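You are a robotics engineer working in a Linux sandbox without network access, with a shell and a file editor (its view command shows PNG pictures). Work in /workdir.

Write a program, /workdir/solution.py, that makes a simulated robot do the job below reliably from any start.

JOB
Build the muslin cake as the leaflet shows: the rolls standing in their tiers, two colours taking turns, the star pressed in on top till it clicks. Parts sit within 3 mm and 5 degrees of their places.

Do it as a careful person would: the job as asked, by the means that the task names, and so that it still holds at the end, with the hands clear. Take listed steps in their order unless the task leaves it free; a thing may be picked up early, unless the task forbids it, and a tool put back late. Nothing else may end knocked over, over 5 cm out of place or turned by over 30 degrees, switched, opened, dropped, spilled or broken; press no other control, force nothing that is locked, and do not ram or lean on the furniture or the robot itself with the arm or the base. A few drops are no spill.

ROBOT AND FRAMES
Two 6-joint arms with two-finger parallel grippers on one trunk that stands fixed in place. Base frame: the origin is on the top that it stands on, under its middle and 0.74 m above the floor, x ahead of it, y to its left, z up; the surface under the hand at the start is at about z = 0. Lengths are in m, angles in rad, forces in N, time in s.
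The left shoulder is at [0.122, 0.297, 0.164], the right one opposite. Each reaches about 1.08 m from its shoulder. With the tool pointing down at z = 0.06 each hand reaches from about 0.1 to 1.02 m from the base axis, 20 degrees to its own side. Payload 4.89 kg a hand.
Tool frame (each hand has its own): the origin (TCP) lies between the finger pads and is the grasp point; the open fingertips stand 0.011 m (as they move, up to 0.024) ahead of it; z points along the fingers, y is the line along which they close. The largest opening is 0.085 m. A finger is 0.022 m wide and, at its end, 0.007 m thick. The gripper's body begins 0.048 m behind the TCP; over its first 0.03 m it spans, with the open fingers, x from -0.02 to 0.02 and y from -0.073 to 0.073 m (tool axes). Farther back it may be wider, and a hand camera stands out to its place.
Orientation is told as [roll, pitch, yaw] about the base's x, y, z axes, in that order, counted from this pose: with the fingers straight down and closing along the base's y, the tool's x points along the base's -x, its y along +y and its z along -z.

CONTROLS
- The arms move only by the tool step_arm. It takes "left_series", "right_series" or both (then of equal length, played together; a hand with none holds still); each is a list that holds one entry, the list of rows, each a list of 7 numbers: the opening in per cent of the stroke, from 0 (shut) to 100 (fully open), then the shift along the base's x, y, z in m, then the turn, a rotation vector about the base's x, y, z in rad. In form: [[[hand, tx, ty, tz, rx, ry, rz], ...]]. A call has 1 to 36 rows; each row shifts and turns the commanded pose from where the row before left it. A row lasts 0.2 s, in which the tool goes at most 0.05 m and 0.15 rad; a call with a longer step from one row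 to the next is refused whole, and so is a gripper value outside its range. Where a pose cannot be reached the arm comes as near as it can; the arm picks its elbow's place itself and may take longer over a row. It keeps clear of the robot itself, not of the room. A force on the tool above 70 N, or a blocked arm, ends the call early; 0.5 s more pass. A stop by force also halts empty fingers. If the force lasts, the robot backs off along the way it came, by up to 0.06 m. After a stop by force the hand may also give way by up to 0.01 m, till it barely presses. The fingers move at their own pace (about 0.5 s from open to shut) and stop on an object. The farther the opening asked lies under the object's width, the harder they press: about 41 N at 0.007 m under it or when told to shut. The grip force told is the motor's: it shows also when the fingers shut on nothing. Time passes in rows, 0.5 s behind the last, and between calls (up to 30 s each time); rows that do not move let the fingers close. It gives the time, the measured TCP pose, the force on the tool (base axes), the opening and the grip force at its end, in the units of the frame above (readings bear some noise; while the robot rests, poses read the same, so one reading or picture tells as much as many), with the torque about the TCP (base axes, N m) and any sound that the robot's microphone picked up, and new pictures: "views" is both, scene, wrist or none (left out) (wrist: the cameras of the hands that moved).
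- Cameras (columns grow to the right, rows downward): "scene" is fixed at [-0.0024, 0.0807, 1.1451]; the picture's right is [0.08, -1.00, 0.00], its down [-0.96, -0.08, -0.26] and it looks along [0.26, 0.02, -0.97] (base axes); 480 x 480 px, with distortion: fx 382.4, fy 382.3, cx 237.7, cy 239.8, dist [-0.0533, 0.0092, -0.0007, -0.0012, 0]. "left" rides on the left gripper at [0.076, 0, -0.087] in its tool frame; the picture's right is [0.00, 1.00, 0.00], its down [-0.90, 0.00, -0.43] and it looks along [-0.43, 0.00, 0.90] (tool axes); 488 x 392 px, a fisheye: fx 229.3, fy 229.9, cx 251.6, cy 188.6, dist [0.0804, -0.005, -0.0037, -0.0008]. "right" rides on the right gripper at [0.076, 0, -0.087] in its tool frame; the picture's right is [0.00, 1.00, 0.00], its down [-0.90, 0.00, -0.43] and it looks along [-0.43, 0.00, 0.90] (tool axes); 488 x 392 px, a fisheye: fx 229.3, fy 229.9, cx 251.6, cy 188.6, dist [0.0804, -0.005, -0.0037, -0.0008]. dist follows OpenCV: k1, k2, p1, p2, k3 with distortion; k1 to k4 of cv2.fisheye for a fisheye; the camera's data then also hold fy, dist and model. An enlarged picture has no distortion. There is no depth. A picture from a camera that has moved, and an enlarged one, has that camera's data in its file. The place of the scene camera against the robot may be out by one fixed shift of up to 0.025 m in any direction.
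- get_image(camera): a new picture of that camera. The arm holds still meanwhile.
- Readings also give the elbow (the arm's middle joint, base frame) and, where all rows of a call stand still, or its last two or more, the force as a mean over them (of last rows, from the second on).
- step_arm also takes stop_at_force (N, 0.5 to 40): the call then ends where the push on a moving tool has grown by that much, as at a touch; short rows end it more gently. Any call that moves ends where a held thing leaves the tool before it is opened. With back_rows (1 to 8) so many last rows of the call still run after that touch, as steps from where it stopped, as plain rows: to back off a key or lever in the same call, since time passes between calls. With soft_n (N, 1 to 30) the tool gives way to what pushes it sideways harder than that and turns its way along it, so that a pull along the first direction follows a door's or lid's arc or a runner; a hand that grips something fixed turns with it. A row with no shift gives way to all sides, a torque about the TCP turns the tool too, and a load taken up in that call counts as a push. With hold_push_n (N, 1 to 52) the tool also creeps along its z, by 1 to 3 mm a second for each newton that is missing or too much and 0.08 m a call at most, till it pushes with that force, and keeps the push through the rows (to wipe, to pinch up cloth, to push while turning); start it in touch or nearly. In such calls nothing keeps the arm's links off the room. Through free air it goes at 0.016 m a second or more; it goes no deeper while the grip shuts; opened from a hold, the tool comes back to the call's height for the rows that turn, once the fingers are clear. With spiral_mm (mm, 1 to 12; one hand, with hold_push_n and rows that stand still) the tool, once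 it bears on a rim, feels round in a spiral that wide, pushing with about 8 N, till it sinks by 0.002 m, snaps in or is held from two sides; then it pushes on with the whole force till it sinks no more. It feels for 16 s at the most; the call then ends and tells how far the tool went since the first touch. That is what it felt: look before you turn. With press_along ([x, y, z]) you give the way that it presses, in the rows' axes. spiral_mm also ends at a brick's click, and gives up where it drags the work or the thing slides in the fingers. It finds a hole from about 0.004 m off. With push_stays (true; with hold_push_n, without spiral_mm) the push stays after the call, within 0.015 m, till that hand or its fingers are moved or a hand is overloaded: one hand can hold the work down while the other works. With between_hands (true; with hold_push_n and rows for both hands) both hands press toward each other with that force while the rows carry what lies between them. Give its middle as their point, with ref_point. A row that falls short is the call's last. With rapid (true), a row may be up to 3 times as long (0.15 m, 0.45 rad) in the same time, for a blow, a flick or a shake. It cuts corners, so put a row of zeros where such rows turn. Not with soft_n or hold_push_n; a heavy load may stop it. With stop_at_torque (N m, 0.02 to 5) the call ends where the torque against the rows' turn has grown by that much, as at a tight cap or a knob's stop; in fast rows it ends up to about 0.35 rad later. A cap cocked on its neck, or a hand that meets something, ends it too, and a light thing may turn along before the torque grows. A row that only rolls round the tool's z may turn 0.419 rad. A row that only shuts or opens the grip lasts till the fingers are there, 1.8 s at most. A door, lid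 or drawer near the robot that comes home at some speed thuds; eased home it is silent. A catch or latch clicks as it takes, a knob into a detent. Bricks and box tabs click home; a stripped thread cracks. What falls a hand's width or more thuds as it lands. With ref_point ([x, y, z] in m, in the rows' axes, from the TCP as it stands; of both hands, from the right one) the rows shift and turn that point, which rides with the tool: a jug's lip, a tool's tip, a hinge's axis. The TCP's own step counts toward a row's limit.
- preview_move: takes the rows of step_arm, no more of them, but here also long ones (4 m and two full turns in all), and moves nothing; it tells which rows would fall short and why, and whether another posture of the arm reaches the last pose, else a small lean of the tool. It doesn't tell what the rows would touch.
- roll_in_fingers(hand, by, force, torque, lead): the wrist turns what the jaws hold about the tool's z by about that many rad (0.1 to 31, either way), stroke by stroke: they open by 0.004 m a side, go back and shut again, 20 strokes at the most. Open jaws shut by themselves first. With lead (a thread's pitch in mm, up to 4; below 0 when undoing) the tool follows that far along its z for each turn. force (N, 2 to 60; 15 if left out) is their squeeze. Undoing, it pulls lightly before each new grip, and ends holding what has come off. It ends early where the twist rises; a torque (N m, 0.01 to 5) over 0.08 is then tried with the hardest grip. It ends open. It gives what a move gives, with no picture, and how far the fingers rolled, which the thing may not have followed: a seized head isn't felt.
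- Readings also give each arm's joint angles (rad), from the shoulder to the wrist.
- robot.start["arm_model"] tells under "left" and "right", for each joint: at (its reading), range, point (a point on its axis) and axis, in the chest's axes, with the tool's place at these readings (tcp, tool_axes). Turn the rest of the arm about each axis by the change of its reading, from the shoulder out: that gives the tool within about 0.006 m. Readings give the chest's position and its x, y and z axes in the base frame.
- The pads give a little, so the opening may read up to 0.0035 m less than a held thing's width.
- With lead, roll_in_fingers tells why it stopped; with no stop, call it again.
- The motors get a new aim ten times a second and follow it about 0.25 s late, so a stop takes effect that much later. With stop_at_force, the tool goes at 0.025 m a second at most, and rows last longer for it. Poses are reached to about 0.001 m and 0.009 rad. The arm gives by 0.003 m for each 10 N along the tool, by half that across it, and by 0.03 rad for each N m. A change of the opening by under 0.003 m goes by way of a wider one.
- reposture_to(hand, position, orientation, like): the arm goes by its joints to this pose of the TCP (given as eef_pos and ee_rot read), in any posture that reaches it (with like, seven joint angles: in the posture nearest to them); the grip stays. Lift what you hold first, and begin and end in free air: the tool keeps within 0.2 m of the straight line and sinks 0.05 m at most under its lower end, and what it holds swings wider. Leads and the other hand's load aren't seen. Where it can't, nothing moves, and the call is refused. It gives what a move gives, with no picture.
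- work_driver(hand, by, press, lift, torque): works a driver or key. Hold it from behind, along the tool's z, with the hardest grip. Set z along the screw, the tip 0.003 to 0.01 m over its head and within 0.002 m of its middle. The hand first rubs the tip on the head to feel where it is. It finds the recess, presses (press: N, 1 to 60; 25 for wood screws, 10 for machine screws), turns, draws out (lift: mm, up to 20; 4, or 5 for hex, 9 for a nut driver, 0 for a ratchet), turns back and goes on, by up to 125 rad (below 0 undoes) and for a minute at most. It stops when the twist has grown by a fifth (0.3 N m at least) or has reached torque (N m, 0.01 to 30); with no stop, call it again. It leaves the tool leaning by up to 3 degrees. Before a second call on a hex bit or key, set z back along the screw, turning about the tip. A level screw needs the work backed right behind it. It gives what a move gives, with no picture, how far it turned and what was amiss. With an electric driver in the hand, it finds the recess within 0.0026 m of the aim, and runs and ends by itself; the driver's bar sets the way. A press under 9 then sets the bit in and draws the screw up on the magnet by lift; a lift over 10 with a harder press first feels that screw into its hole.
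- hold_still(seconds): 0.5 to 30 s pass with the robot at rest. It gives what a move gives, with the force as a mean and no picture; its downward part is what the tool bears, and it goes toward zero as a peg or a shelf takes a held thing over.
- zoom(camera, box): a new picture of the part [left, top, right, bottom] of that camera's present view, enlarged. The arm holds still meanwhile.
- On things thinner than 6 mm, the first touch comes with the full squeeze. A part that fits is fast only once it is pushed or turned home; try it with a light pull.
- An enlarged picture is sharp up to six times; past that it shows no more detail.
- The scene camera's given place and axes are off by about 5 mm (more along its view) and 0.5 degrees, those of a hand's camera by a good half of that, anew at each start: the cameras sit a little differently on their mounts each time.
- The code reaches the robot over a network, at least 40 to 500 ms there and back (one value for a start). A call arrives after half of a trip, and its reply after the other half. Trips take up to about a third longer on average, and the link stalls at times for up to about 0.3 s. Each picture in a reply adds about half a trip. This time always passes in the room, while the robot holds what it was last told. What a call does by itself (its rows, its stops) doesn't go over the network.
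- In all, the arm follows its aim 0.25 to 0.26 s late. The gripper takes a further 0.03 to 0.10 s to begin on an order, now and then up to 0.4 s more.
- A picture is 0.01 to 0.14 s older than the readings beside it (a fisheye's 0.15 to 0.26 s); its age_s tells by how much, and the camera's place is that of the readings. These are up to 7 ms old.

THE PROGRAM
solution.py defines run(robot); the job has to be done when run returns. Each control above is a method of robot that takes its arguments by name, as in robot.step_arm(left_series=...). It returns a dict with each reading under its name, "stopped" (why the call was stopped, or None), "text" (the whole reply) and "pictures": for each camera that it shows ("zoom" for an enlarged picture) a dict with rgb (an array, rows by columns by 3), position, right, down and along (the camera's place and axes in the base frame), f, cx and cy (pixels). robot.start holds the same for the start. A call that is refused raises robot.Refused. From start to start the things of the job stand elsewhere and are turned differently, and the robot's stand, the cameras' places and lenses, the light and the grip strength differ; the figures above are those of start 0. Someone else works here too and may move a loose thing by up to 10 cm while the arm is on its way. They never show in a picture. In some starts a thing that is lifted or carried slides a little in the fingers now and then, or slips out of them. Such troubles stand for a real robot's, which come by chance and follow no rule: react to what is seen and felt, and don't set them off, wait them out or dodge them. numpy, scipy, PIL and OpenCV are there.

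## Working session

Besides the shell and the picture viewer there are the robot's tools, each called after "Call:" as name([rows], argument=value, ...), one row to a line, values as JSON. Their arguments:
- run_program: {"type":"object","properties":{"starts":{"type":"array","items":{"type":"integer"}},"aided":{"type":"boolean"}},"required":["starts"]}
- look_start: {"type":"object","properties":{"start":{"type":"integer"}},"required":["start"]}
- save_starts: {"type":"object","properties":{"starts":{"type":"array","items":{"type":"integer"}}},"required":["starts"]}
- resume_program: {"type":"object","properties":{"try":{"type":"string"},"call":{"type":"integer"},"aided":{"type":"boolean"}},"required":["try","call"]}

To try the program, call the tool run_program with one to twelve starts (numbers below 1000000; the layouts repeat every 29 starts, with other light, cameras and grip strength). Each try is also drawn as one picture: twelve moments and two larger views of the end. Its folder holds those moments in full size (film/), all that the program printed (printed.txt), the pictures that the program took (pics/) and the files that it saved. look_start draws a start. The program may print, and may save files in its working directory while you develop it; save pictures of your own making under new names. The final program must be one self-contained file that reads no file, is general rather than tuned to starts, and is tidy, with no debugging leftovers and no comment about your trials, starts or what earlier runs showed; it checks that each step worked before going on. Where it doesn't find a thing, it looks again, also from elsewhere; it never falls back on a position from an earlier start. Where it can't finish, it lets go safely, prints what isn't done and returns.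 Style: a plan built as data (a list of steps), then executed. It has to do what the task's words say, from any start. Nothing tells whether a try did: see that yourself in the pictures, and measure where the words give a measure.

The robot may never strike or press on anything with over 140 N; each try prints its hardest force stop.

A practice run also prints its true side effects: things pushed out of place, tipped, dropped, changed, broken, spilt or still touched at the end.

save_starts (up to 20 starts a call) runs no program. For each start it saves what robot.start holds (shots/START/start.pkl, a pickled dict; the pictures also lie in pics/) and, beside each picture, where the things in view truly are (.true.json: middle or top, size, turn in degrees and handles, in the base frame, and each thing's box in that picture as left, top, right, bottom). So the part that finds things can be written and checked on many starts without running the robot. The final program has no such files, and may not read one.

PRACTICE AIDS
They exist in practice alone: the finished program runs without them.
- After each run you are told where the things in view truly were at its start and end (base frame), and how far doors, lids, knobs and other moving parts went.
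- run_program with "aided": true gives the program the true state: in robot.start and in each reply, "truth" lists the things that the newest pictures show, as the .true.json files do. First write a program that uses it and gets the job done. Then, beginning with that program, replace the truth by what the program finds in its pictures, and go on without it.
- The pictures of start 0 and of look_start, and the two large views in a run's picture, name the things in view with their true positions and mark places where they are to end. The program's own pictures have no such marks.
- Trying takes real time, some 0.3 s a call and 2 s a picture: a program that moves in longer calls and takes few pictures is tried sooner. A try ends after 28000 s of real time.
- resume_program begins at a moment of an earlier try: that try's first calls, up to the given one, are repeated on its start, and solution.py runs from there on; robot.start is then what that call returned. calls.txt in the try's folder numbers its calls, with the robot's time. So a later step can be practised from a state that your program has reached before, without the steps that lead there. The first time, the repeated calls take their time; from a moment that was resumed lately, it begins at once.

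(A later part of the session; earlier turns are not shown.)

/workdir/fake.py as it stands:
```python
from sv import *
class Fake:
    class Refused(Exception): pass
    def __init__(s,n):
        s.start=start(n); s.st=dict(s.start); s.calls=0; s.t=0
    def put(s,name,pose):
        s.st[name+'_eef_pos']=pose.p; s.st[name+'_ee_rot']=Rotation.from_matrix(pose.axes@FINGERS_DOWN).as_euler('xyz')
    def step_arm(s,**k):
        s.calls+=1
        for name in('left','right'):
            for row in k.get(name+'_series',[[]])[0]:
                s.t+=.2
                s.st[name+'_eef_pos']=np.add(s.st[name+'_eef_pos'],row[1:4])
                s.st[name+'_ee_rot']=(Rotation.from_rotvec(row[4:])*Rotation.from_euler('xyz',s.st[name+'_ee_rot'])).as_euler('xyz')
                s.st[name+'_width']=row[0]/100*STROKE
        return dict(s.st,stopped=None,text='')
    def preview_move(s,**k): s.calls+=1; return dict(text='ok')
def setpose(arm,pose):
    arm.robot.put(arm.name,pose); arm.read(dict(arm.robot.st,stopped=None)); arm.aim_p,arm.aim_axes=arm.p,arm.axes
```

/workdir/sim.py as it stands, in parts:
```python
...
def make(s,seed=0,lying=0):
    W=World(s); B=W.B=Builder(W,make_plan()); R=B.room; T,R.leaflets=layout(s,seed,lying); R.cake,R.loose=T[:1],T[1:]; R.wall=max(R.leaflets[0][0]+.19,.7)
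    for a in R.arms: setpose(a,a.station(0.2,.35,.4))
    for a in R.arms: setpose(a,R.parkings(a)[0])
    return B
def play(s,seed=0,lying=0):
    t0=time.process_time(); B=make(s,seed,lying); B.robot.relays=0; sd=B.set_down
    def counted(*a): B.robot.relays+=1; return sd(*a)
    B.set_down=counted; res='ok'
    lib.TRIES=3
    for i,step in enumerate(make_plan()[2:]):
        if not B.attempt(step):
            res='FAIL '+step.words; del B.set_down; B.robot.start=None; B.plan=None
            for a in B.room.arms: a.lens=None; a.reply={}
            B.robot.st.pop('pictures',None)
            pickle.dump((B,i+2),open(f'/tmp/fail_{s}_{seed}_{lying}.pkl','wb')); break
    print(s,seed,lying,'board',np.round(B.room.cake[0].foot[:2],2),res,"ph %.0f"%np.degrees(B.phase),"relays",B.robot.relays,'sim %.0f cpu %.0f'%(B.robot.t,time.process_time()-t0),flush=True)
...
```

```bash
cd /workdir && cat /tmp/sim1.txt; cat lg.sh; sed -n '/== press the star/,$p' runs/019_start3/log.txt | grep -v "pic .* wide" | cut -c1-200 | grep -n "" | grep -v "mv .* 0\.0, 0\.0\]" | awk 'length>0' | grep -v "mv [0-9]* [lr] [0-9][0-9] " | tail -100
```

```text
Traceback (most recent call last):
  File "/workdir/sim.py", line 71, in <module>
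    for a in sys.argv[1:]: play(*map(int,a.split(',')))
                           ~~~~^^^^^^^^^^^^^^^^^^^^^^^^
  File "/workdir/sim.py", line 55, in play
    t0=time.process_time(); B=make(s,seed,lying); B.robot.relays=0; sd=B.set_down
                                                  ^^^^^^^
AttributeError: 'Builder' object has no attribute 'robot'. Did you mean: 'room'?
#!/bin/sh
# lg.sh RUN FROM TO : compact log between two patterns, without survey moves
sed -n "/$2/,/$3/p" /workdir/runs/$1/log.txt | grep -v "pic " | grep -v ",330.0\]\|,420.0\]\|,370.0\]" | sed 's/stop_at_force/sf/; s/stopped in row \([0-9]*\).*the force on the tool changed.*/STOP\1/; s/^ *//; s/, /,/g; s/ax\[0.0,0.0\] //g' | cut -c1-${4:-170}
29:    mv 130 r 7 P([116.5, 94.6, 330.0],1.20,-0.30) err [2.1, 1.4, -0.8] [-2, -4, 0] F [-0.2, -0.7, 0.1] w 85.1   
32:    pic 136 left zoom
34:    pic 139 left zoom
35:  fit_star <star [205.0, 302.5, 0.0] ax[0.0, 0.0] s0.66> -> None 0.6s T[1.0, -64.5, 15.6] cam[31.6, 56.2] tilt 0 yaw -174.0 rolled muslin [0.044, 0.044, 0.075]
38:    pic 145 right zoom
40:    pic 148 right zoom
41:  fit_star <star [440.0, -1127.5, 0.0] ax[0.0, 0.0] s0.42> -> None 0.7s T[35.0, -810.5, 31.6] cam[-34.2, 810.5] tilt 0 yaw 35.0 rolled sock [0.027, 0.027, 0.044]
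44:    pic 153 left zoom
46:    pic 156 left zoom
47:  fit_star <star [151.5, 302.5, 10.1] ax[57.2, 0.0] s0.66> -> <star [163.4, 335.9, 10.1] ax[45.8, -34.3] s0.88> 0.6s T[2.2, -63.1, -31.4] cam[29.6, 55.8] tilt 0 yaw -174.0 rolled muslin [0.044, 0.044,
48:  fit_star <star [162.5, 273.0, 10.1] ax[46.7, 33.0] s0.88> -> <star [162.4, 272.6, 9.8] ax[46.4, 33.4] s0.89> 0.5s T[1.9, -63.2, -31.7] cam[29.9, 55.7] tilt 0 yaw -174.0 rolled muslin [0.044, 0.044, 
49:  choose -> (<white muslin [204.0, 367.1, 0.0] ax[0.0, 0.0] s1.00>, M(14.0,left,park[181.9, -843.7, 420.0],P([205.3, 362.2, 71.3],1.83,-0.50),None)) 1.5s 
51:    pic 161 left zoom
52:  fit_roll <white muslin [204.0, 367.1, 0.0] ax[0.0, 0.0] s1.00> -> <white muslin [204.4, 368.1, 0.0] ax[0.0, 0.0] s0.82> 0.0s T[0.4, 1.1, -0.5] cam[1.0, -0.6] tilt 0 yaw -174.0
53:    mv 162 l 3 P([210.6, 344.9, 106.0],1.83,-0.50) err [-1.1, -0.9, 0.9] [1, 2, 2] F [0.7, -0.2, -0.4] w 58.0   
54:    mv 163 l 1 P([211.6, 345.7, 106.0],1.83,-0.50) err [-1.0, -0.7, -0.3] [1, 2, 2] F [-0.1, -0.7, 0.3] w 58.0   
56:    mv 165 l 1 P([206.7, 364.0, 71.3],1.83,-0.50) err [-1.0, -0.2, 0.2] [1, 2, 2] F [-0.2, 0.3, 0.2] w 43.1   
57:    mv 166 l 3 P([206.7, 364.0, 83.3],1.83,-0.50) err [-1.4, -0.9, -1.0] [1, 2, 2] F [0.8, 0.0, 0.1] w 43.1   
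58:    mv 167 l 5 P([213.8, 332.9, 140.8],1.83,-0.50) err [-1.9, -0.8, -0.8] [1, 2, 2] F [1.0, -0.4, 0.7] w 43.1   
61:    mv 171 l 1 P([420.6, 286.8, 71.6],1.83,-0.50) err [0.0, 0.9, -0.1] [0, 2, 0] F [0.9, -0.7, 0.6] w 48.7   
63:    mv 173 l 3 P([428.8, 256.4, 129.2],1.83,-0.50) err [-0.2, -0.2, 0.1] [0, 2, 0] F [0.7, 1.1, 0.2] w 48.7   
65:  choose -> (<star [162.4, 272.6, 9.8] ax[46.4, 33.4] s0.89>, M(-13.1,right,park[-83.9, 694.9, 500.0],P([212.4, 308.5, 25.5],0.62,0.00),None)) 1.2s 
67:    pic 180 right zoom
68:  fit_star <star [162.4, 272.6, 9.8] ax[46.4, 33.4] s0.89> -> <star [162.7, 273.3, 9.8] ax[46.4, 33.5] s0.88> 0.3s T[-78.9, 10.6, -31.7] cam[-58.1, 54.5] tilt 0 yaw -43.0 rolled muslin [0.044, 0.044, 
69:    mv 181 r 3 P([212.6, 309.2, 38.0],0.62,0.00) err [2.9, 0.7, -0.7] [0, -3, 4] F [-0.3, -0.1, 0.2] w 62.2   
70:    mv 182 r 1 P([209.9, 308.6, 38.0],0.62,0.00) err [2.7, 0.9, -0.8] [0, -3, 4] F [1.1, 0.0, -0.4] w 62.2   
71:    mv 183 r 5 P([209.9, 308.6, 25.5],0.62,0.00) err [2.9, 0.5, -1.1] [0, -3, 4] F [0.0, 0.7, 0.2] w 62.2 stop_at_force   
72:    mv 184 r 1 P([209.9, 308.6, 25.5],0.62,0.00) err [2.9, 0.5, -0.9] [0, -3, 4] F [0.2, -0.4, -0.2] w 48.3   
73:    mv 185 r 3 P([209.9, 308.6, 37.5],0.62,0.00) err [2.8, 0.3, -1.8] [0, -3, 4] F [-0.6, 0.3, 0.9] w 48.3   
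74:    mv 186 r 4 P([212.6, 309.2, 76.0],0.62,0.00) err [1.6, 1.0, -0.2] [0, -3, 4] F [0.0, -0.4, 0.5] w 48.3   
78:    mv 191 r 5 P([143.8, -140.8, 38.0],1.15,-0.07) err [-0.3, -0.6, 1.1] [-6, -3, 1] F [0.0, 0.6, 0.9] w 53.0 stop_at_force   
79:    mv 192 r 3 P([143.0, -142.5, 63.9],1.15,-0.07) err [-0.7, -0.7, 0.8] [-5, -1, 1] F [0.6, 0.4, 0.7] w 53.0   
81:  choose -> (<star [117.9, -196.3, 6.6] ax[23.6, 52.2] s0.89>, M(-7.1,left,park[181.9, -843.7, 420.0],P([146.1, -134.0, 25.9],4.29,-0.75),None)) 1.2s 
83:    pic 199 left zoom
84:  fit_star <star [117.9, -196.3, 6.6] ax[23.6, 52.2] s0.89> -> <star [118.8, -194.6, 6.6] ax[23.7, 52.1] s0.84> 0.2s T[-79.0, -67.8, -22.4] cam[94.5, -43.7] tilt 0 yaw 56.0 rolled face cloth [0.033, 0
85:    mv 200 l 3 P([153.1, -119.1, 41.5],-2.00,-0.75) err [-0.0, -0.4, -1.1] [3, 6, -3] F [-0.2, -1.2, 0.9] w 62.0   
86:    mv 201 l 6 P([147.1, -132.3, 25.9],-2.00,-0.75) err [0.5, 0.0, -0.8] [1, 7, -1] F [-0.6, 0.5, 0.8] w 62.0 stop_at_force   
87:    mv 202 l 1 P([147.1, -132.3, 25.9],-2.00,-0.75) err [0.5, 0.1, -0.8] [1, 7, -1] F [-0.2, 0.1, 0.8] w 48.8   
88:    mv 203 l 3 P([147.1, -132.3, 37.9],-2.00,-0.75) err [-0.4, -0.6, 0.3] [1, 7, -1] F [0.5, -0.2, 0.5] w 48.8   
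89:!! SETBACK ('the star slipped out of the fingers', array([ 0.13163794, -0.16630721,  0.05313538]))
90:    mv 204 l 4 P([160.4, -102.9, 72.5],-2.00,-0.75) err [-0.4, -0.8, -1.0] [-2, 6, 0] F [-0.4, 0.5, -0.2] w 40.5 stopped in row 4 (left hand): the held thing left the tool; the commanded pose is now t
95:    mv 214 l 7 P([221.6, -114.4, 241.1],0.52,0.45) err [0.4, 0.2, -0.2] [-3, -4, -3] F [-0.1, 1.0, -0.6] w 44.9   
98:    pic 221 left zoom
100:    pic 224 left zoom
101:  fit_star <star [141.6, -136.3, 0.0] ax[0.0, 0.0] s0.73> -> None 0.8s T[-78.4, -58.3, 24.6] cam[78.3, 58.4] tilt 0 yaw 56.0 rolled face cloth [0.033, 0.033, 0.058]
103:    pic 227 left zoom
105:    pic 230 left zoom
106:  fit_star <star [88.2, -136.3, 10.1] ax[57.2, 0.0] s0.73> -> <star [90.0, -125.3, 9.8] ax[56.0, -11.5] s0.88> 0.6s T[-77.6, -58.0, -22.7] cam[77.5, 58.2] tilt 0 yaw 56.0 rolled face cloth [0.033, 0.0
107:  fit_star <star [116.0, -182.6, 10.1] ax[28.2, 49.7] s0.88> -> <star [115.9, -182.5, 9.9] ax[28.4, 49.6] s0.91> 0.6s T[-77.5, -58.1, -22.6] cam[77.4, 58.3] tilt 0 yaw 56.0 rolled face cloth [0.033, 0
108:  choose -> (<star [115.9, -182.5, 9.9] ax[28.4, 49.6] s0.91>, M(-13.1,left,park[181.9, -843.7, 420.0],P([146.4, -129.1, 25.5],1.05,0.00),None)) 0.6s 
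110:    pic 234 left zoom
111:  fit_star <star [115.9, -182.5, 9.9] ax[28.4, 49.6] s0.91> -> <star [115.9, -182.4, 9.9] ax[28.7, 49.4] s0.89> 0.2s T[-77.2, -58.2, -22.6] cam[-89.0, 37.7] tilt 0 yaw 56.0 rolled face cloth [0.033, 0
112:    mv 235 l 3 P([146.8, -129.3, 38.1],1.05,0.00) err [1.3, -1.3, 0.1] [2, -1, -2] F [-0.5, 0.9, 0.3] w 62.4   
113:    mv 236 l 1 P([145.6, -128.0, 38.1],1.05,0.00) err [1.4, -1.5, 0.2] [2, -1, -2] F [0.6, -0.3, 0.3] w 62.4   
114:    mv 237 l 5 P([145.6, -128.0, 25.5],1.05,0.00) err [1.4, -2.2, -0.4] [2, -1, -2] F [-0.1, -0.2, 0.2] w 62.4 stop_at_force   
115:    mv 238 l 1 P([145.6, -128.0, 25.5],1.05,0.00) err [1.4, -2.2, -0.3] [2, -1, -2] F [-0.1, -0.4, 0.9] w 48.8   
116:    mv 239 l 3 P([145.6, -128.0, 37.5],1.05,0.00) err [1.0, -2.1, 0.2] [2, -1, -2] F [0.1, -0.4, 1.3] w 48.8   
117:    mv 240 l 4 P([146.8, -129.3, 76.1],1.05,0.00) err [1.5, -1.1, -1.1] [2, -1, -2] F [0.7, 0.9, 0.1] w 48.8   
118:    mv 242 l 5 P([223.0, -182.3, 55.8],1.05,-0.07) err [0.9, -0.8, -2.1] [-2, -1, -2] F [-0.3, -0.5, 0.8] w 48.8   
120:    mv 244 l 1 P([224.1, -183.6, 25.2],1.05,-0.07) err [0.0, 0.0, -0.1] [-1, -2, 0] F [0.5, 0.1, -1.1] w 53.1   
121:    mv 245 l 5 P([223.7, -184.3, 38.2],1.05,-0.07) err [-0.5, -0.5, 0.3] [-1, -2, 0] F [0.0, 0.0, 0.7] w 53.1 stop_at_force   
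122:    mv 246 l 3 P([222.8, -185.8, 64.1],1.05,-0.07) err [-0.6, -0.1, -0.3] [-2, -1, 0] F [0.4, 0.7, 0.0] w 53.1   
124:  choose -> (<star [193.4, -234.0, 6.6] ax[28.4, 49.7] s0.91>, M(-7.7,right,park[181.9, 843.7, 420.0],P([226.6, -176.0, 26.8],4.19,-0.55),None)) 0.8s 
126:    pic 253 right zoom
127:  fit_star <star [193.4, -234.0, 6.6] ax[28.4, 49.7] s0.91> -> <star [192.7, -234.5, 6.6] ax[30.1, 48.8] s0.86> 0.2s T[-89.2, -48.9, -22.4] cam[86.8, -53.0] tilt 0 yaw -18.0 rolled face cloth [0.033, 
128:    mv 254 r 3 P([231.9, -169.6, 41.6],-2.09,-0.55) err [1.5, 0.3, -0.8] [6, 2, 2] F [0.0, -0.2, -0.4] w 62.0   
129:    mv 255 r 1 P([230.5, -169.8, 41.6],-2.09,-0.55) err [0.9, -0.5, -1.1] [6, 2, 2] F [0.0, 0.2, 0.2] w 62.0   
130:    mv 256 r 1 P([230.9, -169.3, 41.6],-2.09,-0.55) err [1.6, -1.1, 0.0] [6, 2, 2] F [0.3, 0.0, -0.3] w 62.0   
131:    mv 257 r 1 P([230.6, -168.9, 41.6],-2.09,-0.55) err [0.6, -0.4, -0.2] [6, 2, 2] F [-0.6, 0.1, 0.0] w 62.0   
132:    mv 258 r 6 P([226.1, -176.8, 26.8],-2.09,-0.55) err [0.2, -0.5, -0.5] [6, 2, 2] F [0.0, 1.3, -0.8] w 62.0 stop_at_force   
133:    mv 259 r 1 P([226.1, -176.8, 26.8],-2.09,-0.55) err [0.2, -0.4, -0.4] [6, 2, 2] F [0.5, -0.1, 0.2] w 48.6   
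134:    mv 260 r 3 P([226.1, -176.8, 38.8],-2.09,-0.55) err [0.8, -0.4, -0.9] [6, 2, 2] F [-0.4, -0.3, 0.0] w 48.6   
135:    mv 261 r 4 P([238.6, -157.8, 75.8],-2.09,-0.55) err [0.5, -0.8, 0.1] [6, 2, 2] F [0.8, -0.2, -0.5] w 48.6   
138:    mv 266 r 1 P([121.8, -147.8, 67.5],-3.14,1.03) err [0.0, 0.1, 0.0] [-3, 8, 2] F [-0.2, -1.0, -0.3] w 53.4   
139:    mv 267 r 6 P([106.5, -147.9, 76.6],-3.14,1.03) err [-1.2, -0.1, 0.5] [-4, 7, 1] F [-0.1, -0.3, 0.3] w 53.4 stop_at_force   
140:    mv 268 r 3 P([84.2, -148.0, 90.0],-3.14,1.03) err [-1.1, -0.0, 1.3] [-3, 7, 2] F [0.4, 0.9, 0.7] w 53.4   
141:  choose -> (<star [140.0, -147.5, 0.0] ax[-0.0, 0.0] s0.91>, M(8.1,right,park[181.9, 843.7, 420.0],P([140.0, -147.5, 65.2],1.57,0.00),(-1.57, 0.0))) 1.9s 
143:    pic 272 right zoom
144:  fit_star <star [140.0, -147.5, 0.0] ax[-0.0, 0.0] s0.91> -> <star [137.1, -146.4, 0.0] ax[-0.0, -0.0] s0.93> 0.2s T[-82.9, -68.4, 24.6] cam[-67.0, 84.0] tilt 0 yaw 56.0 rolled face cloth [0.033, 0.0
145:    mv 273 r 3 P([137.1, -146.4, 107.2],1.57,0.00) err [-1.0, -0.3, -0.2] [4, 4, 7] F [-0.8, 0.7, -0.9] w 24.3   
146:    mv 274 r 1 P([138.0, -146.1, 107.2],1.57,0.00) err [-0.8, -0.5, -0.2] [4, 6, 7] F [-0.1, 0.2, -0.1] w 24.3   
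148:    mv 276 r 1 P([138.0, -146.1, 65.2],1.57,0.00) err [-0.8, 0.1, 0.5] [4, 6, 7] F [0.5, 0.7, -1.0] w 9.8   
149:    mv 277 r 3 P([138.0, -146.1, 77.2],1.57,0.00) err [-0.8, 0.3, 0.7] [4, 6, 7] F [0.8, 0.5, -0.4] w 9.8   
150:    mv 278 r 6 P([137.1, -146.4, 145.2],1.57,0.00) err [-0.7, -0.9, 0.5] [4, 6, 7] F [-0.9, -0.2, -0.7] w 9.8   
152:    pic 281 right zoom
153:  fit_tray <narrow tier [319.2, 69.8, 164.0] ax[0.0, 0.0] s0.00> -> <narrow tier [319.7, 69.3, 164.0] ax[0.0, 0.0] s1.00> 0.2s T[-0.3, -1.7, 0.0] cam[1.7, -0.3] tilt 0 yaw -117.0
154:    mv 282 r 6 P([319.7, 68.9, 285.7],-1.57,-0.00) err [-1.3, 1.1, 0.9] [-3, -2, 5] F [0.8, 0.6, -0.4] w 9.8   
155:    mv 283 r 1 P([319.7, 68.9, 282.7],-1.57,-0.00) err [-1.3, 0.8, 0.9] [-3, -2, 5] F [0.3, -0.7, -0.3] w 9.8 stop_at_force   
156:    mv 284 r 1 P([320.8, 68.4, 282.7],-1.57,-0.00) err [-0.6, -0.3, 0.8] [-3, -2, 5] F [0.2, -0.1, 0.2] w 9.8   
157:    mv 285 r 1 P([320.3, 69.1, 282.7],-1.57,-0.00) err [-1.3, -0.0, 0.8] [-3, -2, 5] F [0.7, -0.5, -0.6] w 9.8   
158:    mv 286 r 1 P([320.6, 69.2, 282.7],-1.57,-0.00) err [-0.2, 0.0, 0.8] [-3, -2, 5] F [0.6, 0.0, 0.3] w 9.8   
159:    mv 287 r 1 P([320.2, 69.1, 282.7],-1.57,-0.00) err [0.1, 0.2, 0.9] [-3, -2, 5] F [-0.3, 0.1, 0.1] w 9.8   
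160:    mv 288 r 9 P([320.2, 69.1, 260.8],-1.57,-0.00) err [-0.1, 0.7, 4.7] [-3, -2, 5] F [-0.6, -0.3, 0.4] w 9.8 stop_at_force soft_n stopped in row 9 (right hand): the force on the tool changed by as mu
161:    mv 289 r 3 P([320.1, 69.8, 261.7],-1.57,-0.01) err [0.1, 0.0, 3.7] [2, -2, 1] F [-1.3, -1.3, 9.1] w 9.8 stop_at_force soft_n   
162:    mv 290 r 1 P([320.2, 69.8, 265.4],-1.56,-0.01) err [-0.1, -0.3, -3.7] [-2, -2, -1] F [-0.1, 0.6, -0.9] w 14.7   
164:    mv 292 r 3 P([320.1, 70.0, 332.9],-1.57,-0.01) err [-0.2, 0.4, 0.7] [2, 6, 1] F [-0.6, 0.0, 0.6] w 14.7   
165:    pic 293 right zoom
166:  fit_star <star [319.7, 69.3, 201.0] ax[0.0, 0.0] s0.00> -> <star [320.1, 71.0, 201.0] ax[0.0, 0.0] s0.90> 0.2s T[0.1, 1.0, 65.6] cam[-1.0, 0.1] tilt 0 yaw -117.0 narrow cake tier [0.084, 0.084, 0.05
167:result True
169:end cpu 43 wall 386 maxrss MB 365
```

```bash
cd /workdir && sed -i 's/W=World(s); B=W.B=Builder(W,make_plan());/W=World(s); B=W.B=Builder(W,make_plan()); B.robot=W;/; s/B.plan=None/B.plan=B.troubles=None/' sim.py && (nohup python3 sim.py 9,0,0 16,0,0 8,0,0 > /tmp/sim1.txt 2>&1 &) ; ./lg.sh 019_start10 "dropped on" "did not click" 150 | grep -v "mv [0-9]* [lr] [0-9][0-9] " | awk '/fit_star|choose|SETB|soft_n|w 48|w 9/' | head -70;  ./lg.sh 019_start5 "dropped on" "result" 150 | grep "fit_star\|choose"
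```

```text
!! SETBACK ('dropped on purpose',array([0.36397959,0.44921957,0.13039524]))
fit_star <star [364.0,449.2,0.0] s0.72> -> <star [363.7,449.3,0.5] s0.91> 0.5s T[22.7,147.3,16.1] cam[-21.9,-147.4] tilt 0 yaw 178.0 rolled muslin [0.
choose -> (<star [363.7,449.3,0.5] s0.91>,M(9.7,left,park[181.4,-843.7,420.0],P([363.7,449.3,65.7],0.54,0.00),(1.57,0.0))) 0.1s 
fit_star <star [363.7,449.3,0.5] s0.91> -> <star [364.0,449.0,0.5] s0.92> 0.2s T[23.0,147.0,16.1] cam[94.9,114.5] tilt 0 yaw 178.0 rolled muslin [0.04
mv 193 l 6 P([230.0,77.8,261.0],1.57,0.00) err [0.1,0.4,10.6] [0,2,0] F [-0.1,0.4,1.3] w 10.0 sf soft_n STOP4
mv 194 l 6 P([230.1,78.2,259.6],1.57,0.00) err [0.5,0.2,10.0] [-1,2,0] F [0.0,0.6,1.1] w 10.0 sf soft_n STOP5
mv 195 l 6 P([230.6,78.4,257.6],1.57,0.01) err [0.6,-1.0,7.5] [-5,-2,0] F [-0.7,-1.9,15.1] w 10.0 sf soft_n   
mv 196 l 6 P([231.2,77.4,253.1],1.57,0.01) err [-0.2,0.1,-2.9] [5,-2,0] F [0.7,-0.7,9.2] w 10.0 sf soft_n   
!! SETBACK ('the star did not click',)
fit_star <star [310.3,30.2,0.0] s0.68> -> <star [310.9,30.2,0.6] s0.94> 0.8s T[23.9,-102.8,16.2] cam[-22.9,103.1] tilt 0 yaw 103.0 rolled muslin [0.04
choose -> (<star [310.9,30.2,0.6] s0.94>,M(11.0,left,park[181.7,-843.7,420.0],P([310.9,30.2,65.8],4.30,0.00),(-1.57,0.0))) 0.1s 
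fit_star <star [310.9,30.2,0.6] s0.94> -> <star [310.8,30.3,0.6] s0.92> 0.3s T[23.8,-102.7,16.2] cam[84.8,62.6] tilt 0 yaw 103.0 rolled muslin [0.044,
fit_star <star [173.6,-104.2,201.0] s0.00> -> <star [173.3,-103.2,201.0] s0.91> 0.3s T[0.3,0.8,65.6] cam[-0.8,0.3] tilt 0 yaw -92.0 narrow cake tier [
```

View /workdir/runs/019_start10/film.png

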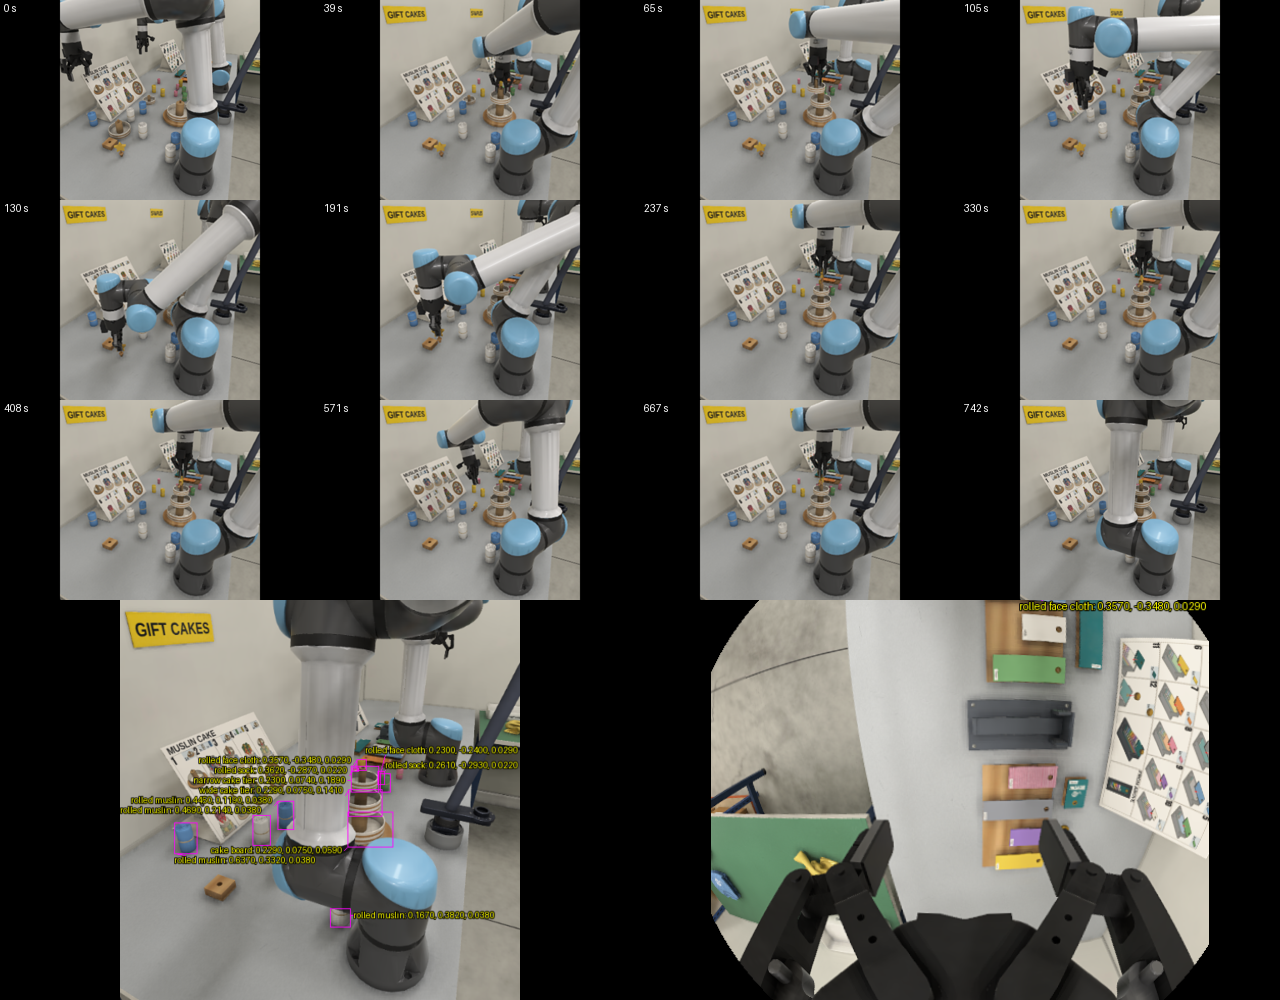

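```bash
cd /workdir && grep -n "mv 18[4-9]\|mv 19[0-9]\|mv 20[0-3]" runs/019_start10/log.txt | cut -c1-330; sed -n '/mv 203/,$p' runs/019_start10/log.txt | grep "soft_n\|SETB\|fit_\|heard\|result\|choose" | sed 's/stopped in row \([0-9]*\).*the force on the tool changed.*command[^{]*/STOP\1/' | cut -c1-220; ls runs/019_start10 runs/019_start10/film; grep -n "snap" runs/01[679]*/log.txt | sed 's/stopped in row \([0-9]*\).*the force on the tool changed.*command[^{]*/STOP\1/' | cut -c1-260
```

```text
189:    mv 184 l 1 P([226.2, 76.1, 287.0],1.57,0.00) err [0.0, 0.7, 0.2] [-3, 2, -4] F [-0.1, 0.7, 0.1] w 10.0   
190:    mv 185 l 1 P([226.3, 75.7, 287.0],1.57,0.00) err [0.3, 0.2, 0.0] [-3, 2, -4] F [-0.7, 0.6, -0.4] w 10.0   
191:    mv 186 l 11 P([226.3, 75.7, 261.0],1.57,0.00) err [0.5, -0.3, 22.7] [-3, 2, -4] F [0.2, -0.2, 1.9] w 10.0 stop_at_force soft_n stopped in row 5 (left hand): the force on the tool changed by as much as was asked; the commanded pose now lies on the row's line, as far along as the tool got {'stopped in row 5 (left hand)': "
192:    mv 187 l 1 P([226.8, 75.4, 286.7],1.57,0.01) err [-0.1, 0.3, 0.1] [0, 2, 0] F [-1.1, 0.4, -0.6] w 10.0   
193:    mv 188 l 1 P([227.2, 74.1, 286.7],1.57,0.00) err [0.4, 0.1, 0.0] [-3, 2, -4] F [0.1, 0.2, 0.0] w 10.0 stop_at_force   
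194:    mv 189 l 11 P([227.2, 74.1, 261.0],1.57,0.00) err [0.6, -0.2, 22.7] [-3, 2, -4] F [0.8, 0.0, 1.1] w 10.0 stop_at_force soft_n stopped in row 5 (left hand): the force on the tool changed by as much as was asked; the commanded pose now lies on the row's line, as far along as the tool got {'stopped in row 5 (left hand)': "t
195:    mv 190 l 1 P([227.8, 73.9, 286.7],1.57,0.01) err [-0.2, 0.0, -0.6] [0, 2, 0] F [0.4, -0.2, -0.1] w 10.0   
196:    mv 191 l 1 P([229.2, 77.6, 286.7],1.57,0.00) err [0.5, 0.1, -0.7] [-3, 2, -4] F [-0.7, 0.6, -0.6] w 10.0 stop_at_force   
197:    mv 192 l 10 P([229.2, 77.6, 261.7],1.57,0.00) err [0.8, 0.2, 10.2] [-2, 2, -4] F [0.0, 0.8, 1.7] w 10.0 stop_at_force soft_n stopped in row 8 (left hand): the force on the tool changed by as much as was asked; the commanded pose now lies on the row's line, as far along as the tool got {'stopped in row 8 (left hand)': "th
198:    mv 193 l 6 P([230.0, 77.8, 261.0],1.57,0.00) err [0.1, 0.4, 10.6] [0, 2, 0] F [-0.1, 0.4, 1.3] w 10.0 stop_at_force soft_n stopped in row 4 (left hand): the force on the tool changed by as much as was asked; the commanded pose now lies on the row's line, as far along as the tool got {'stopped in row 4 (left hand)': "the 
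199:    mv 194 l 6 P([230.1, 78.2, 259.6],1.57,0.00) err [0.5, 0.2, 10.0] [-1, 2, 0] F [0.0, 0.6, 1.1] w 10.0 stop_at_force soft_n stopped in row 5 (left hand): the force on the tool changed by as much as was asked; the commanded pose now lies on the row's line, as far along as the tool got {'stopped in row 5 (left hand)': "the 
200:    mv 195 l 6 P([230.6, 78.4, 257.6],1.57,0.01) err [0.6, -1.0, 7.5] [-5, -2, 0] F [-0.7, -1.9, 15.1] w 10.0 stop_at_force soft_n   
201:    mv 196 l 6 P([231.2, 77.4, 253.1],1.57,0.01) err [-0.2, 0.1, -2.9] [5, -2, 0] F [0.7, -0.7, 9.2] w 10.0 stop_at_force soft_n   
203:    mv 197 l 14 P([231.0, 77.8, 310.2],1.57,0.01) err [-0.5, 0.6, -4.2] [7, 3, 0] F [-0.2, -0.1, -0.2] w 10.0 stop_at_force   
204:    mv 198 l 1 P([231.0, 77.8, 310.2],1.57,0.01) err [0.6, 0.0, 0.2] [-2, 0, 0] F [0.0, -0.5, -0.1] w 10.0 stop_at_force   
205:    mv 200 l 14 P([400.0, 19.5, 95.0],1.57,0.00) err [1.1, -0.6, 1.8] [-5, 0, 0] F [0.8, 0.7, -0.8] w 10.0   
206:    mv 201 l 12 P([400.0, 19.5, 45.0],1.57,0.00) err [-0.4, -0.7, -0.5] [-5, 0, 0] F [-0.5, 0.8, 0.6] w 10.0 stop_at_force   
207:    mv 202 l 1 P([400.0, 19.5, 45.0],1.57,0.00) err [-0.5, -0.7, -0.5] [-5, 0, 0] F [-0.2, 0.3, 0.0] w 14.4   
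208:    mv 203 l 10 P([400.0, 19.6, 86.7],1.57,0.00) err [-0.2, -0.1, 0.0] [-5, 0, 0] F [0.7, 0.3, 0.1] w 14.4 stop_at_force   
  choose -> (<star [400.0, 20.0, 0.0] ax[-0.0, 0.0] s0.91>, M(12.0,left,park[181.4, -843.7, 420.0],P([400.0, 20.0, 65.2],1.57,0.00),(1.57, 0.0))) 0.2s 
  fit_star <star [400.0, 20.0, 0.0] ax[-0.0, 0.0] s0.91> -> <star [399.5, 20.5, 0.0] ax[-0.0, 0.0] s0.67> 0.2s T[-45.5, -98.5, 15.6] cam[-98.7, 45.1] tilt 0 yaw 108.0 rolled muslin [0.044, 0.044, 0.075]
  fit_tray <narrow tier [228.2, 76.3, 164.0] ax[0.0, 0.0] s0.00> -> <narrow tier [228.9, 75.1, 164.0] ax[0.0, 0.0] s0.97> 0.1s T[-0.1, 0.1, 0.0] cam[0.1, 0.1] tilt 0 yaw 137.0
    mv 221 l 9 P([228.7, 75.1, 261.9],1.57,0.01) err [0.1, -0.3, 17.6] [2, 2, -4] F [0.0, -0.4, -0.2] w 10.0 stop_at_force soft_n STOP5
    mv 224 l 9 P([228.4, 75.7, 262.1],1.57,0.01) err [0.2, 0.1, 17.0] [2, 0, -4] F [0.3, 1.0, 1.0] w 10.0 stop_at_force soft_n STOP5
    mv 227 l 9 P([229.4, 74.0, 263.7],1.57,0.01) err [-0.3, 0.3, 15.4] [0, 0, -4] F [-0.3, 0.2, 2.2] w 10.0 stop_at_force soft_n STOP5
    mv 234 l 9 P([227.7, 74.9, 263.5],1.57,0.01) err [-0.2, -0.4, 15.5] [2, 0, -4] F [0.2, -0.9, 1.8] w 10.0 stop_at_force soft_n STOP5
    mv 237 l 9 P([228.4, 74.0, 263.5],1.57,0.01) err [0.5, 0.1, 15.2] [2, 0, -4] F [0.7, 0.0, 0.0] w 10.0 stop_at_force soft_n STOP5
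    mv 238 l 7 P([228.9, 74.1, 262.9],1.57,0.01) err [0.1, -0.2, 15.7] [-2, 0, 0] F [0.3, -0.3, 1.7] w 10.0 stop_at_force soft_n STOP4
    mv 243 l 9 P([229.9, 76.3, 263.5],1.57,0.01) err [-0.5, -0.1, 15.1] [0, 0, -4] F [-0.9, -0.2, 0.6] w 10.0 stop_at_force soft_n STOP5
    mv 244 l 7 P([229.4, 76.2, 262.9],1.57,0.01) err [0.5, -0.2, 14.7] [0, 0, 0] F [-0.5, -0.1, 0.2] w 10.0 stop_at_force soft_n STOP4
    mv 247 l 9 P([229.9, 74.9, 262.4],1.57,0.01) err [0.1, 0.3, 15.3] [0, 0, -4] F [-0.6, -0.1, 1.8] w 10.0 stop_at_force soft_n STOP6
    mv 248 l 7 P([230.0, 75.2, 262.9],1.57,0.01) err [0.1, -0.1, 14.6] [0, 0, 0] F [-0.2, -0.4, 1.1] w 10.0 stop_at_force soft_n STOP4
    mv 251 l 9 P([228.9, 76.6, 262.7],1.57,0.01) err [0.3, 0.5, 14.5] [0, 0, -4] F [-0.8, 0.3, 1.3] w 10.0 stop_at_force soft_n STOP6
    mv 252 l 7 P([229.2, 77.1, 262.9],1.57,0.01) err [0.1, 0.0, 14.2] [0, 0, 0] F [0.7, 0.5, 1.7] w 10.0 stop_at_force soft_n STOP4
    mv 255 l 9 P([228.9, 73.1, 263.2],1.57,0.01) err [-0.2, 0.1, 14.3] [0, 0, -4] F [-0.9, 0.9, 1.6] w 10.0 stop_at_force soft_n STOP6
    mv 256 l 7 P([228.7, 73.2, 262.9],1.57,0.01) err [0.2, -0.1, 14.4] [0, 0, 0] F [-0.4, -0.2, 0.9] w 10.0 stop_at_force soft_n STOP4
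    mv 259 l 9 P([227.4, 75.7, 262.7],1.57,0.01) err [0.3, -0.1, 14.0] [0, 0, -4] F [-0.1, -0.2, 1.9] w 10.0 stop_at_force soft_n STOP6
    mv 260 l 7 P([227.7, 75.6, 262.9],1.57,0.01) err [0.2, -0.1, 13.5] [0, 0, 0] F [-0.2, 0.4, 1.8] w 10.0 stop_at_force soft_n STOP4
    mv 263 l 9 P([227.4, 74.0, 263.1],1.57,0.01) err [0.1, 0.3, 13.3] [0, 0, -4] F [-0.9, -0.2, 1.3] w 10.0 stop_at_force soft_n STOP6
    mv 264 l 7 P([227.5, 74.3, 262.9],1.57,0.01) err [0.1, 0.0, 13.4] [0, 0, 0] F [0.1, 0.6, 1.4] w 10.0 stop_at_force soft_n STOP4
    mv 271 l 9 P([229.9, 75.9, 262.9],1.57,0.01) err [0.5, 0.3, 13.5] [0, 0, -4] F [-0.2, 0.9, 1.7] w 10.0 stop_at_force soft_n STOP6
    mv 272 l 7 P([230.4, 76.2, 262.9],1.57,0.01) err [0.2, -0.1, 13.2] [0, 0, 0] F [-0.1, -0.4, 1.1] w 10.0 stop_at_force soft_n STOP4
    mv 275 l 9 P([230.4, 74.0, 263.1],1.57,0.01) err [0.4, -0.1, 13.0] [0, 0, -4] F [-0.1, 0.0, 2.0] w 10.0 stop_at_force soft_n STOP6
    mv 276 l 6 P([230.8, 73.9, 262.9],1.57,0.01) err [0.2, -0.2, 13.2] [0, 0, 0] F [0.4, -0.5, 2.1] w 10.0 stop_at_force soft_n STOP3
    mv 281 l 9 P([227.2, 76.3, 263.1],1.57,0.01) err [0.6, 0.2, 12.9] [0, 0, -4] F [-0.3, 0.4, 1.1] w 10.0 stop_at_force soft_n STOP6
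    mv 282 l 6 P([227.8, 76.5, 262.9],1.57,0.01) err [-0.1, 0.0, 12.1] [0, 0, 0] F [-1.1, 0.7, 0.1] w 10.0 stop_at_force soft_n STOP4
    mv 286 l 9 P([229.4, 73.1, 262.0],1.57,0.01) err [1.0, -0.2, 12.8] [0, 0, -4] F [-0.1, 0.2, 1.2] w 10.0 stop_at_force soft_n STOP7
    mv 287 l 6 P([230.4, 72.9, 262.9],1.57,0.01) err [0.2, -0.1, 12.0] [0, 0, 0] F [0.3, -0.4, 0.0] w 10.0 stop_at_force soft_n STOP4
    mv 291 l 9 P([226.0, 74.3, 263.4],1.57,0.01) err [0.8, -0.0, 11.4] [-2, -3, -4] F [0.9, -0.3, 1.7] w 10.0 stop_at_force soft_n STOP7
    mv 292 l 6 P([226.8, 74.3, 262.9],1.57,0.01) err [0.0, -0.1, 11.9] [0, -3, 0] F [0.4, 0.2, 1.4] w 10.0 stop_at_force soft_n STOP4
    mv 296 l 9 P([228.2, 74.1, 263.7],1.57,0.01) err [0.3, -1.7, 10.7] [-2, -3, -4] F [0.1, -0.4, 1.2] w 10.0 stop_at_force soft_n STOP7
    mv 297 l 6 P([228.5, 72.4, 262.9],1.57,0.01) err [0.0, -0.1, 11.5] [0, -3, 0] F [-0.7, -0.8, 1.4] w 10.0 stop_at_force soft_n STOP4
    mv 298 l 6 P([228.5, 72.3, 262.4],1.57,0.01) err [0.1, -0.3, 5.7] [-1, -3, 0] F [-2.0, 0.5, 14.2] w 10.0 stop_at_force soft_n   
    mv 299 l 6 P([228.6, 72.0, 256.1],1.57,0.01) err [0.4, -0.2, -0.2] [-2, 7, 0] F [-1.4, -0.3, 14.8] w 10.0 stop_at_force soft_n   
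    mv 300 l 6 P([229.0, 71.8, 243.9],1.57,0.01) err [-0.5, -0.1, 0.8] [-2, -4, -2] F [-1.4, -0.1, 13.8] w 10.0 stop_at_force soft_n   
!! SETBACK ('the star did not click',)
  fit_star <star [400.0, 20.0, 0.0] ax[0.0, 0.0] s0.91> -> <star [402.1, 35.0, -33.2] ax[0.0, 0.0] s0.94> 0.9s T[-42.9, -84.0, -17.6] cam[43.5, 83.7] tilt 0 yaw 108.0 rolled muslin [0.044, 0.044, 0.075]
  choose -> (<star [402.1, 35.0, -33.2] ax[0.0, 0.0] s0.94>, M(4.9,left,park[181.4, -843.7, 420.0],P([402.1, 35.0, 32.0],4.68,0.00),(-1.57, 0.0))) 0.2s 
  fit_star <star [402.1, 35.0, -33.2] ax[0.0, 0.0] s0.94> -> <star [401.8, 34.9, -33.2] ax[0.0, 0.0] s0.94> 0.2s T[-43.2, -84.1, -17.6] cam[85.2, -41.0] tilt 0 yaw 108.0 rolled muslin [0.044, 0.044, 0.075]
  fit_tray <narrow tier [228.9, 75.1, 164.0] ax[0.0, 0.0] s0.00> -> <narrow tier [229.4, 74.0, 164.0] ax[0.0, 0.0] s0.94> 0.1s T[0.4, 0.0, 0.0] cam[-0.0, 0.4] tilt 0 yaw 137.0
    mv 403 l 9 P([229.3, 75.0, 261.0],-1.57,-0.00) err [0.6, -0.4, 0.5] [-1, -2, -3] F [0.1, -0.6, 0.1] w 10.2 stop_at_force soft_n   
    mv 404 l 6 P([229.9, 74.6, 249.5],-1.57,-0.01) err [-0.3, 0.0, 0.0] [0, -2, 5] F [0.9, -0.2, -0.8] w 10.2 stop_at_force soft_n   
    mv 405 l 6 P([229.6, 74.6, 237.5],-1.57,-0.01) err [0.2, 0.0, 5.8] [-4, -5, 2] F [-1.1, -0.3, 14.7] w 10.2 stop_at_force soft_n   
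    mv 406 l 6 P([229.8, 74.6, 231.3],-1.57,-0.01) err [0.6, -0.2, 6.4] [0, 1, 2] F [-2.9, 1.7, 30.4] w 10.2 stop_at_force soft_n   
!! SETBACK ('the star did not click',)
  choose -> (<star [400.0, 20.0, 0.0] ax[-0.0, 0.0] s0.94>, M(12.0,left,park[181.4, -843.7, 420.0],P([400.0, 20.0, 65.2],4.72,0.00),(-1.57, 0.0))) 0.2s 
  fit_star <star [400.0, 20.0, 0.0] ax[-0.0, 0.0] s0.94> -> <star [399.7, 28.0, 0.0] ax[0.0, 0.0] s0.66> 0.2s T[-45.3, -91.0, 15.6] cam[90.6, -46.2] tilt 0 yaw 108.0 rolled muslin [0.044, 0.044, 0.075]
  fit_tray <narrow tier [229.4, 74.0, 164.0] ax[0.0, 0.0] s0.00> -> <narrow tier [230.1, 74.3, 164.0] ax[0.0, 0.0] s0.94> 0.1s T[0.1, 0.3, 0.0] cam[-0.3, 0.1] tilt 0 yaw 137.0
    mv 430 l 9 P([230.1, 73.9, 261.2],-1.57,-0.00) err [0.4, -0.7, 17.7] [5, 0, -5] F [-0.6, 0.1, 0.4] w 9.9 stop_at_force soft_n STOP5
    mv 433 l 9 P([229.6, 74.8, 261.8],-1.57,-0.00) err [-0.1, -0.3, 16.9] [0, -2, 2] F [-1.0, 0.4, 0.2] w 9.9 stop_at_force soft_n STOP5
    mv 437 l 9 P([230.0, 73.0, 262.0],-1.57,-0.00) err [-0.0, -0.4, 16.3] [0, -2, 2] F [-0.3, -0.3, 0.6] w 9.9 stop_at_force soft_n STOP5
    mv 440 l 9 P([229.1, 73.9, 261.9],-1.57,-0.00) err [-0.1, -0.0, 16.6] [0, -2, 2] F [0.6, -0.2, 1.7] w 9.9 stop_at_force soft_n STOP5
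    mv 443 l 9 P([229.6, 73.0, 262.1],-1.57,-0.00) err [-0.3, -0.6, 16.2] [0, -2, 2] F [-1.0, 0.2, 1.4] w 9.9 stop_at_force soft_n STOP5
    mv 447 l 9 P([230.0, 74.3, 262.0],-1.57,-0.00) err [0.7, 0.4, 16.1] [0, -2, 2] F [0.2, -0.6, 1.2] w 9.9 stop_at_force soft_n STOP5
    mv 450 l 9 P([231.1, 73.9, 262.0],-1.57,-0.00) err [-0.1, -0.5, 16.1] [0, -2, 2] F [0.1, 0.1, 2.6] w 9.9 stop_at_force soft_n STOP5
    mv 453 l 9 P([230.1, 75.6, 262.3],-1.57,-0.00) err [-0.0, -0.6, 15.9] [0, -2, 2] F [-0.3, 0.5, 1.6] w 9.9 stop_at_force soft_n STOP5
    mv 460 l 9 P([230.1, 72.4, 262.5],-1.57,-0.00) err [0.2, -0.8, 15.6] [0, -2, 2] F [-0.2, 0.4, 1.5] w 9.9 stop_at_force soft_n STOP5
    mv 464 l 9 P([228.0, 75.3, 262.6],-1.57,-0.00) err [0.7, -0.5, 15.6] [0, -2, 2] F [0.2, -0.4, 1.8] w 9.9 stop_at_force soft_n STOP5
    mv 467 l 9 P([228.6, 73.0, 261.2],-1.57,-0.00) err [-0.5, -0.0, 16.6] [0, -2, 2] F [0.0, 0.1, 2.1] w 9.9 stop_at_force soft_n STOP5
    mv 474 l 9 P([231.6, 75.1, 262.0],-1.57,-0.00) err [0.5, -0.6, 15.8] [0, -2, 2] F [-0.3, 0.4, 1.1] w 9.9 stop_at_force soft_n STOP5
    mv 479 l 9 P([231.9, 73.2, 262.2],-1.57,-0.00) err [-0.1, 0.0, 15.3] [0, -2, 2] F [-0.8, -0.4, 1.1] w 9.9 stop_at_force soft_n STOP5
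    mv 480 l 7 P([231.8, 73.2, 261.8],-1.57,-0.00) err [0.3, -0.5, 15.5] [0, -2, 0] F [-0.7, 1.1, 1.1] w 9.9 stop_at_force soft_n STOP4
    mv 484 l 9 P([229.1, 76.8, 262.1],-1.57,-0.00) err [0.5, -1.3, 15.4] [0, -2, 2] F [-0.3, 0.0, 0.6] w 9.9 stop_at_force soft_n STOP6
    mv 485 l 7 P([229.6, 75.5, 261.8],-1.57,-0.00) err [0.3, -0.5, 15.4] [-4, -3, 0] F [0.4, 0.4, 1.2] w 9.9 stop_at_force soft_n STOP4
    mv 488 l 9 P([231.1, 72.2, 261.4],-1.57,-0.00) err [0.5, -0.2, 15.5] [3, 0, 2] F [-0.2, -0.6, 1.1] w 9.9 stop_at_force soft_n STOP6
    mv 489 l 7 P([231.6, 72.0, 261.8],-1.57,0.00) err [-0.1, -0.3, 14.2] [0, 0, 0] F [0.0, 0.9, -0.4] w 9.9 stop_at_force soft_n STOP4
    mv 493 l 9 P([227.8, 75.1, 260.8],-1.57,-0.00) err [0.4, -1.6, 15.3] [-4, -3, 2] F [0.3, 0.4, 1.5] w 9.9 stop_at_force soft_n STOP6
    mv 494 l 7 P([228.2, 73.5, 261.8],-1.57,-0.01) err [-0.1, 0.2, 12.9] [-5, -5, -2] F [-0.4, 0.5, -0.2] w 9.9 stop_at_force soft_n STOP4
    mv 498 l 9 P([229.6, 72.3, 261.4],-1.57,-0.00) err [0.2, -0.9, 13.3] [-7, -4, 0] F [-0.5, 0.3, 2.0] w 9.9 stop_at_force soft_n STOP7
    mv 499 l 6 P([229.8, 71.4, 261.8],-1.57,-0.01) err [0.1, -0.1, 11.8] [2, -4, 0] F [0.7, 0.0, 1.0] w 9.9 stop_at_force soft_n STOP4
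    mv 503 l 9 P([230.9, 76.1, 261.4],-1.57,-0.00) err [-0.1, -0.5, 12.0] [-13, -5, 0] F [0.0, -0.6, 0.5] w 9.9 stop_at_force soft_n STOP7
    mv 504 l 6 P([230.8, 75.6, 261.8],-1.57,-0.02) err [0.1, -0.3, 11.4] [0, -5, 0] F [0.7, 0.2, 1.1] w 9.9 stop_at_force soft_n STOP4
    mv 505 l 6 P([230.9, 75.3, 261.2],-1.57,-0.02) err [0.2, 0.0, 5.8] [-2, -7, 0] F [-0.7, 1.5, 14.2] w 9.9 stop_at_force soft_n   
    mv 506 l 6 P([231.1, 75.3, 255.0],-1.57,-0.02) err [0.0, 0.2, -0.5] [-1, 0, 0] F [-2.0, 0.4, 14.2] w 9.9 stop_at_force soft_n   
    mv 507 l 6 P([231.1, 75.5, 242.5],-1.57,-0.02) err [0.2, 0.1, 0.9] [-2, -2, -1] F [-0.8, 0.5, 15.1] w 9.9 stop_at_force soft_n   
!! SETBACK ('the star did not click',)
result False
runs/019_start10:
calls.txt
film
film.png
log.txt
pics
printed.txt
solution.py
views.pkl

runs/019_start10/film:
00_0s.png
01_39s.png
02_65s.png
03_105s.png
04_130s.png
05_191s.png
06_237s.png
07_330s.png
08_408s.png
09_571s.png
10_667s.png
11_742s.png
runs/016_start0/log.txt:865:    mv 699 l 9 P([183.9, 93.5, 261.0],1.57,-0.00) err [1.6, 1.1, 4.8] [3, 0, -4] F [-0.4, 0.5, 0.1] w 10.3 stop_at_force soft_n STOP9
runs/016_start16/log.txt:969:    mv 816 r 9 P([174.8, -188.6, 261.0],-2.97,0.00) err [0.6, -0.8, 3.6] [3, -5, -4] F [0.5, -0.4, 0.4] w 9.9 stop_at_force soft_n STOP9
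runs/016_start2/log.txt:834:    mv 653 l 9 P([321.7, -29.8, 260.7],-1.57,0.00) err [-0.1, 0.9, 3.0] [2, 2, -3] F [-1.7, 1.1, 7.1] w 9.9 stop_at_force soft_n  {'heard': 'snap'} 
runs/016_start8/log.txt:833:    mv 657 l 9 P([251.8, 6.3, 260.9],1.57,-0.00) err [-0.4, -1.0, 4.6] [-2, -2, 0] F [-0.1, 0.4, 0.8] w 10.3 stop_at_force soft_n STOP9
runs/017_start10/log.txt:890:    mv 717 l 9 P([229.0, 76.1, 261.9],1.57,0.00) err [0.1, -1.5, 2.6] [1, -2, -4] F [-1.4, 0.9, 8.3] w 10.1 stop_at_force soft_n  {'heard': 'snap'} 
runs/017_start5/log.txt:865:    mv 699 r 9 P([174.0, -103.9, 260.5],1.57,-0.01) err [-0.1, -0.2, 4.2] [3, -4, -4] F [0.7, -0.2, 1.2] w 9.8 stop_at_force soft_n STOP9
runs/017_start6/log.txt:824:    mv 640 l 9 P([325.6, 96.3, 261.0],1.57,-0.01) err [0.2, 0.2, 3.9] [3, -5, 2] F [0.4, -0.1, 0.6] w 10.1 stop_at_force soft_n STOP9
runs/017_start7/log.txt:906:    mv 754 l 9 P([265.4, 1.1, 261.2],-1.57,-0.00) err [0.1, -0.4, 5.1] [3, -1, 2] F [-0.2, 0.1, 0.7] w 9.7 stop_at_force soft_n STOP9
runs/019_start3/log.txt:249:    mv 288 r 9 P([320.2, 69.1, 260.8],-1.57,-0.00) err [-0.1, 0.7, 4.7] [-3, -2, 5] F [-0.6, -0.3, 0.4] w 9.8 stop_at_force soft_n STOP9
runs/019_start5/log.txt:127:    mv 122 l 9 P([173.5, -104.8, 261.9],-1.57,0.00) err [-0.1, 0.0, 2.7] [2, 2, 2] F [-0.8, 0.1, 1.2] w 10.2 stop_at_force soft_n STOP9
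```

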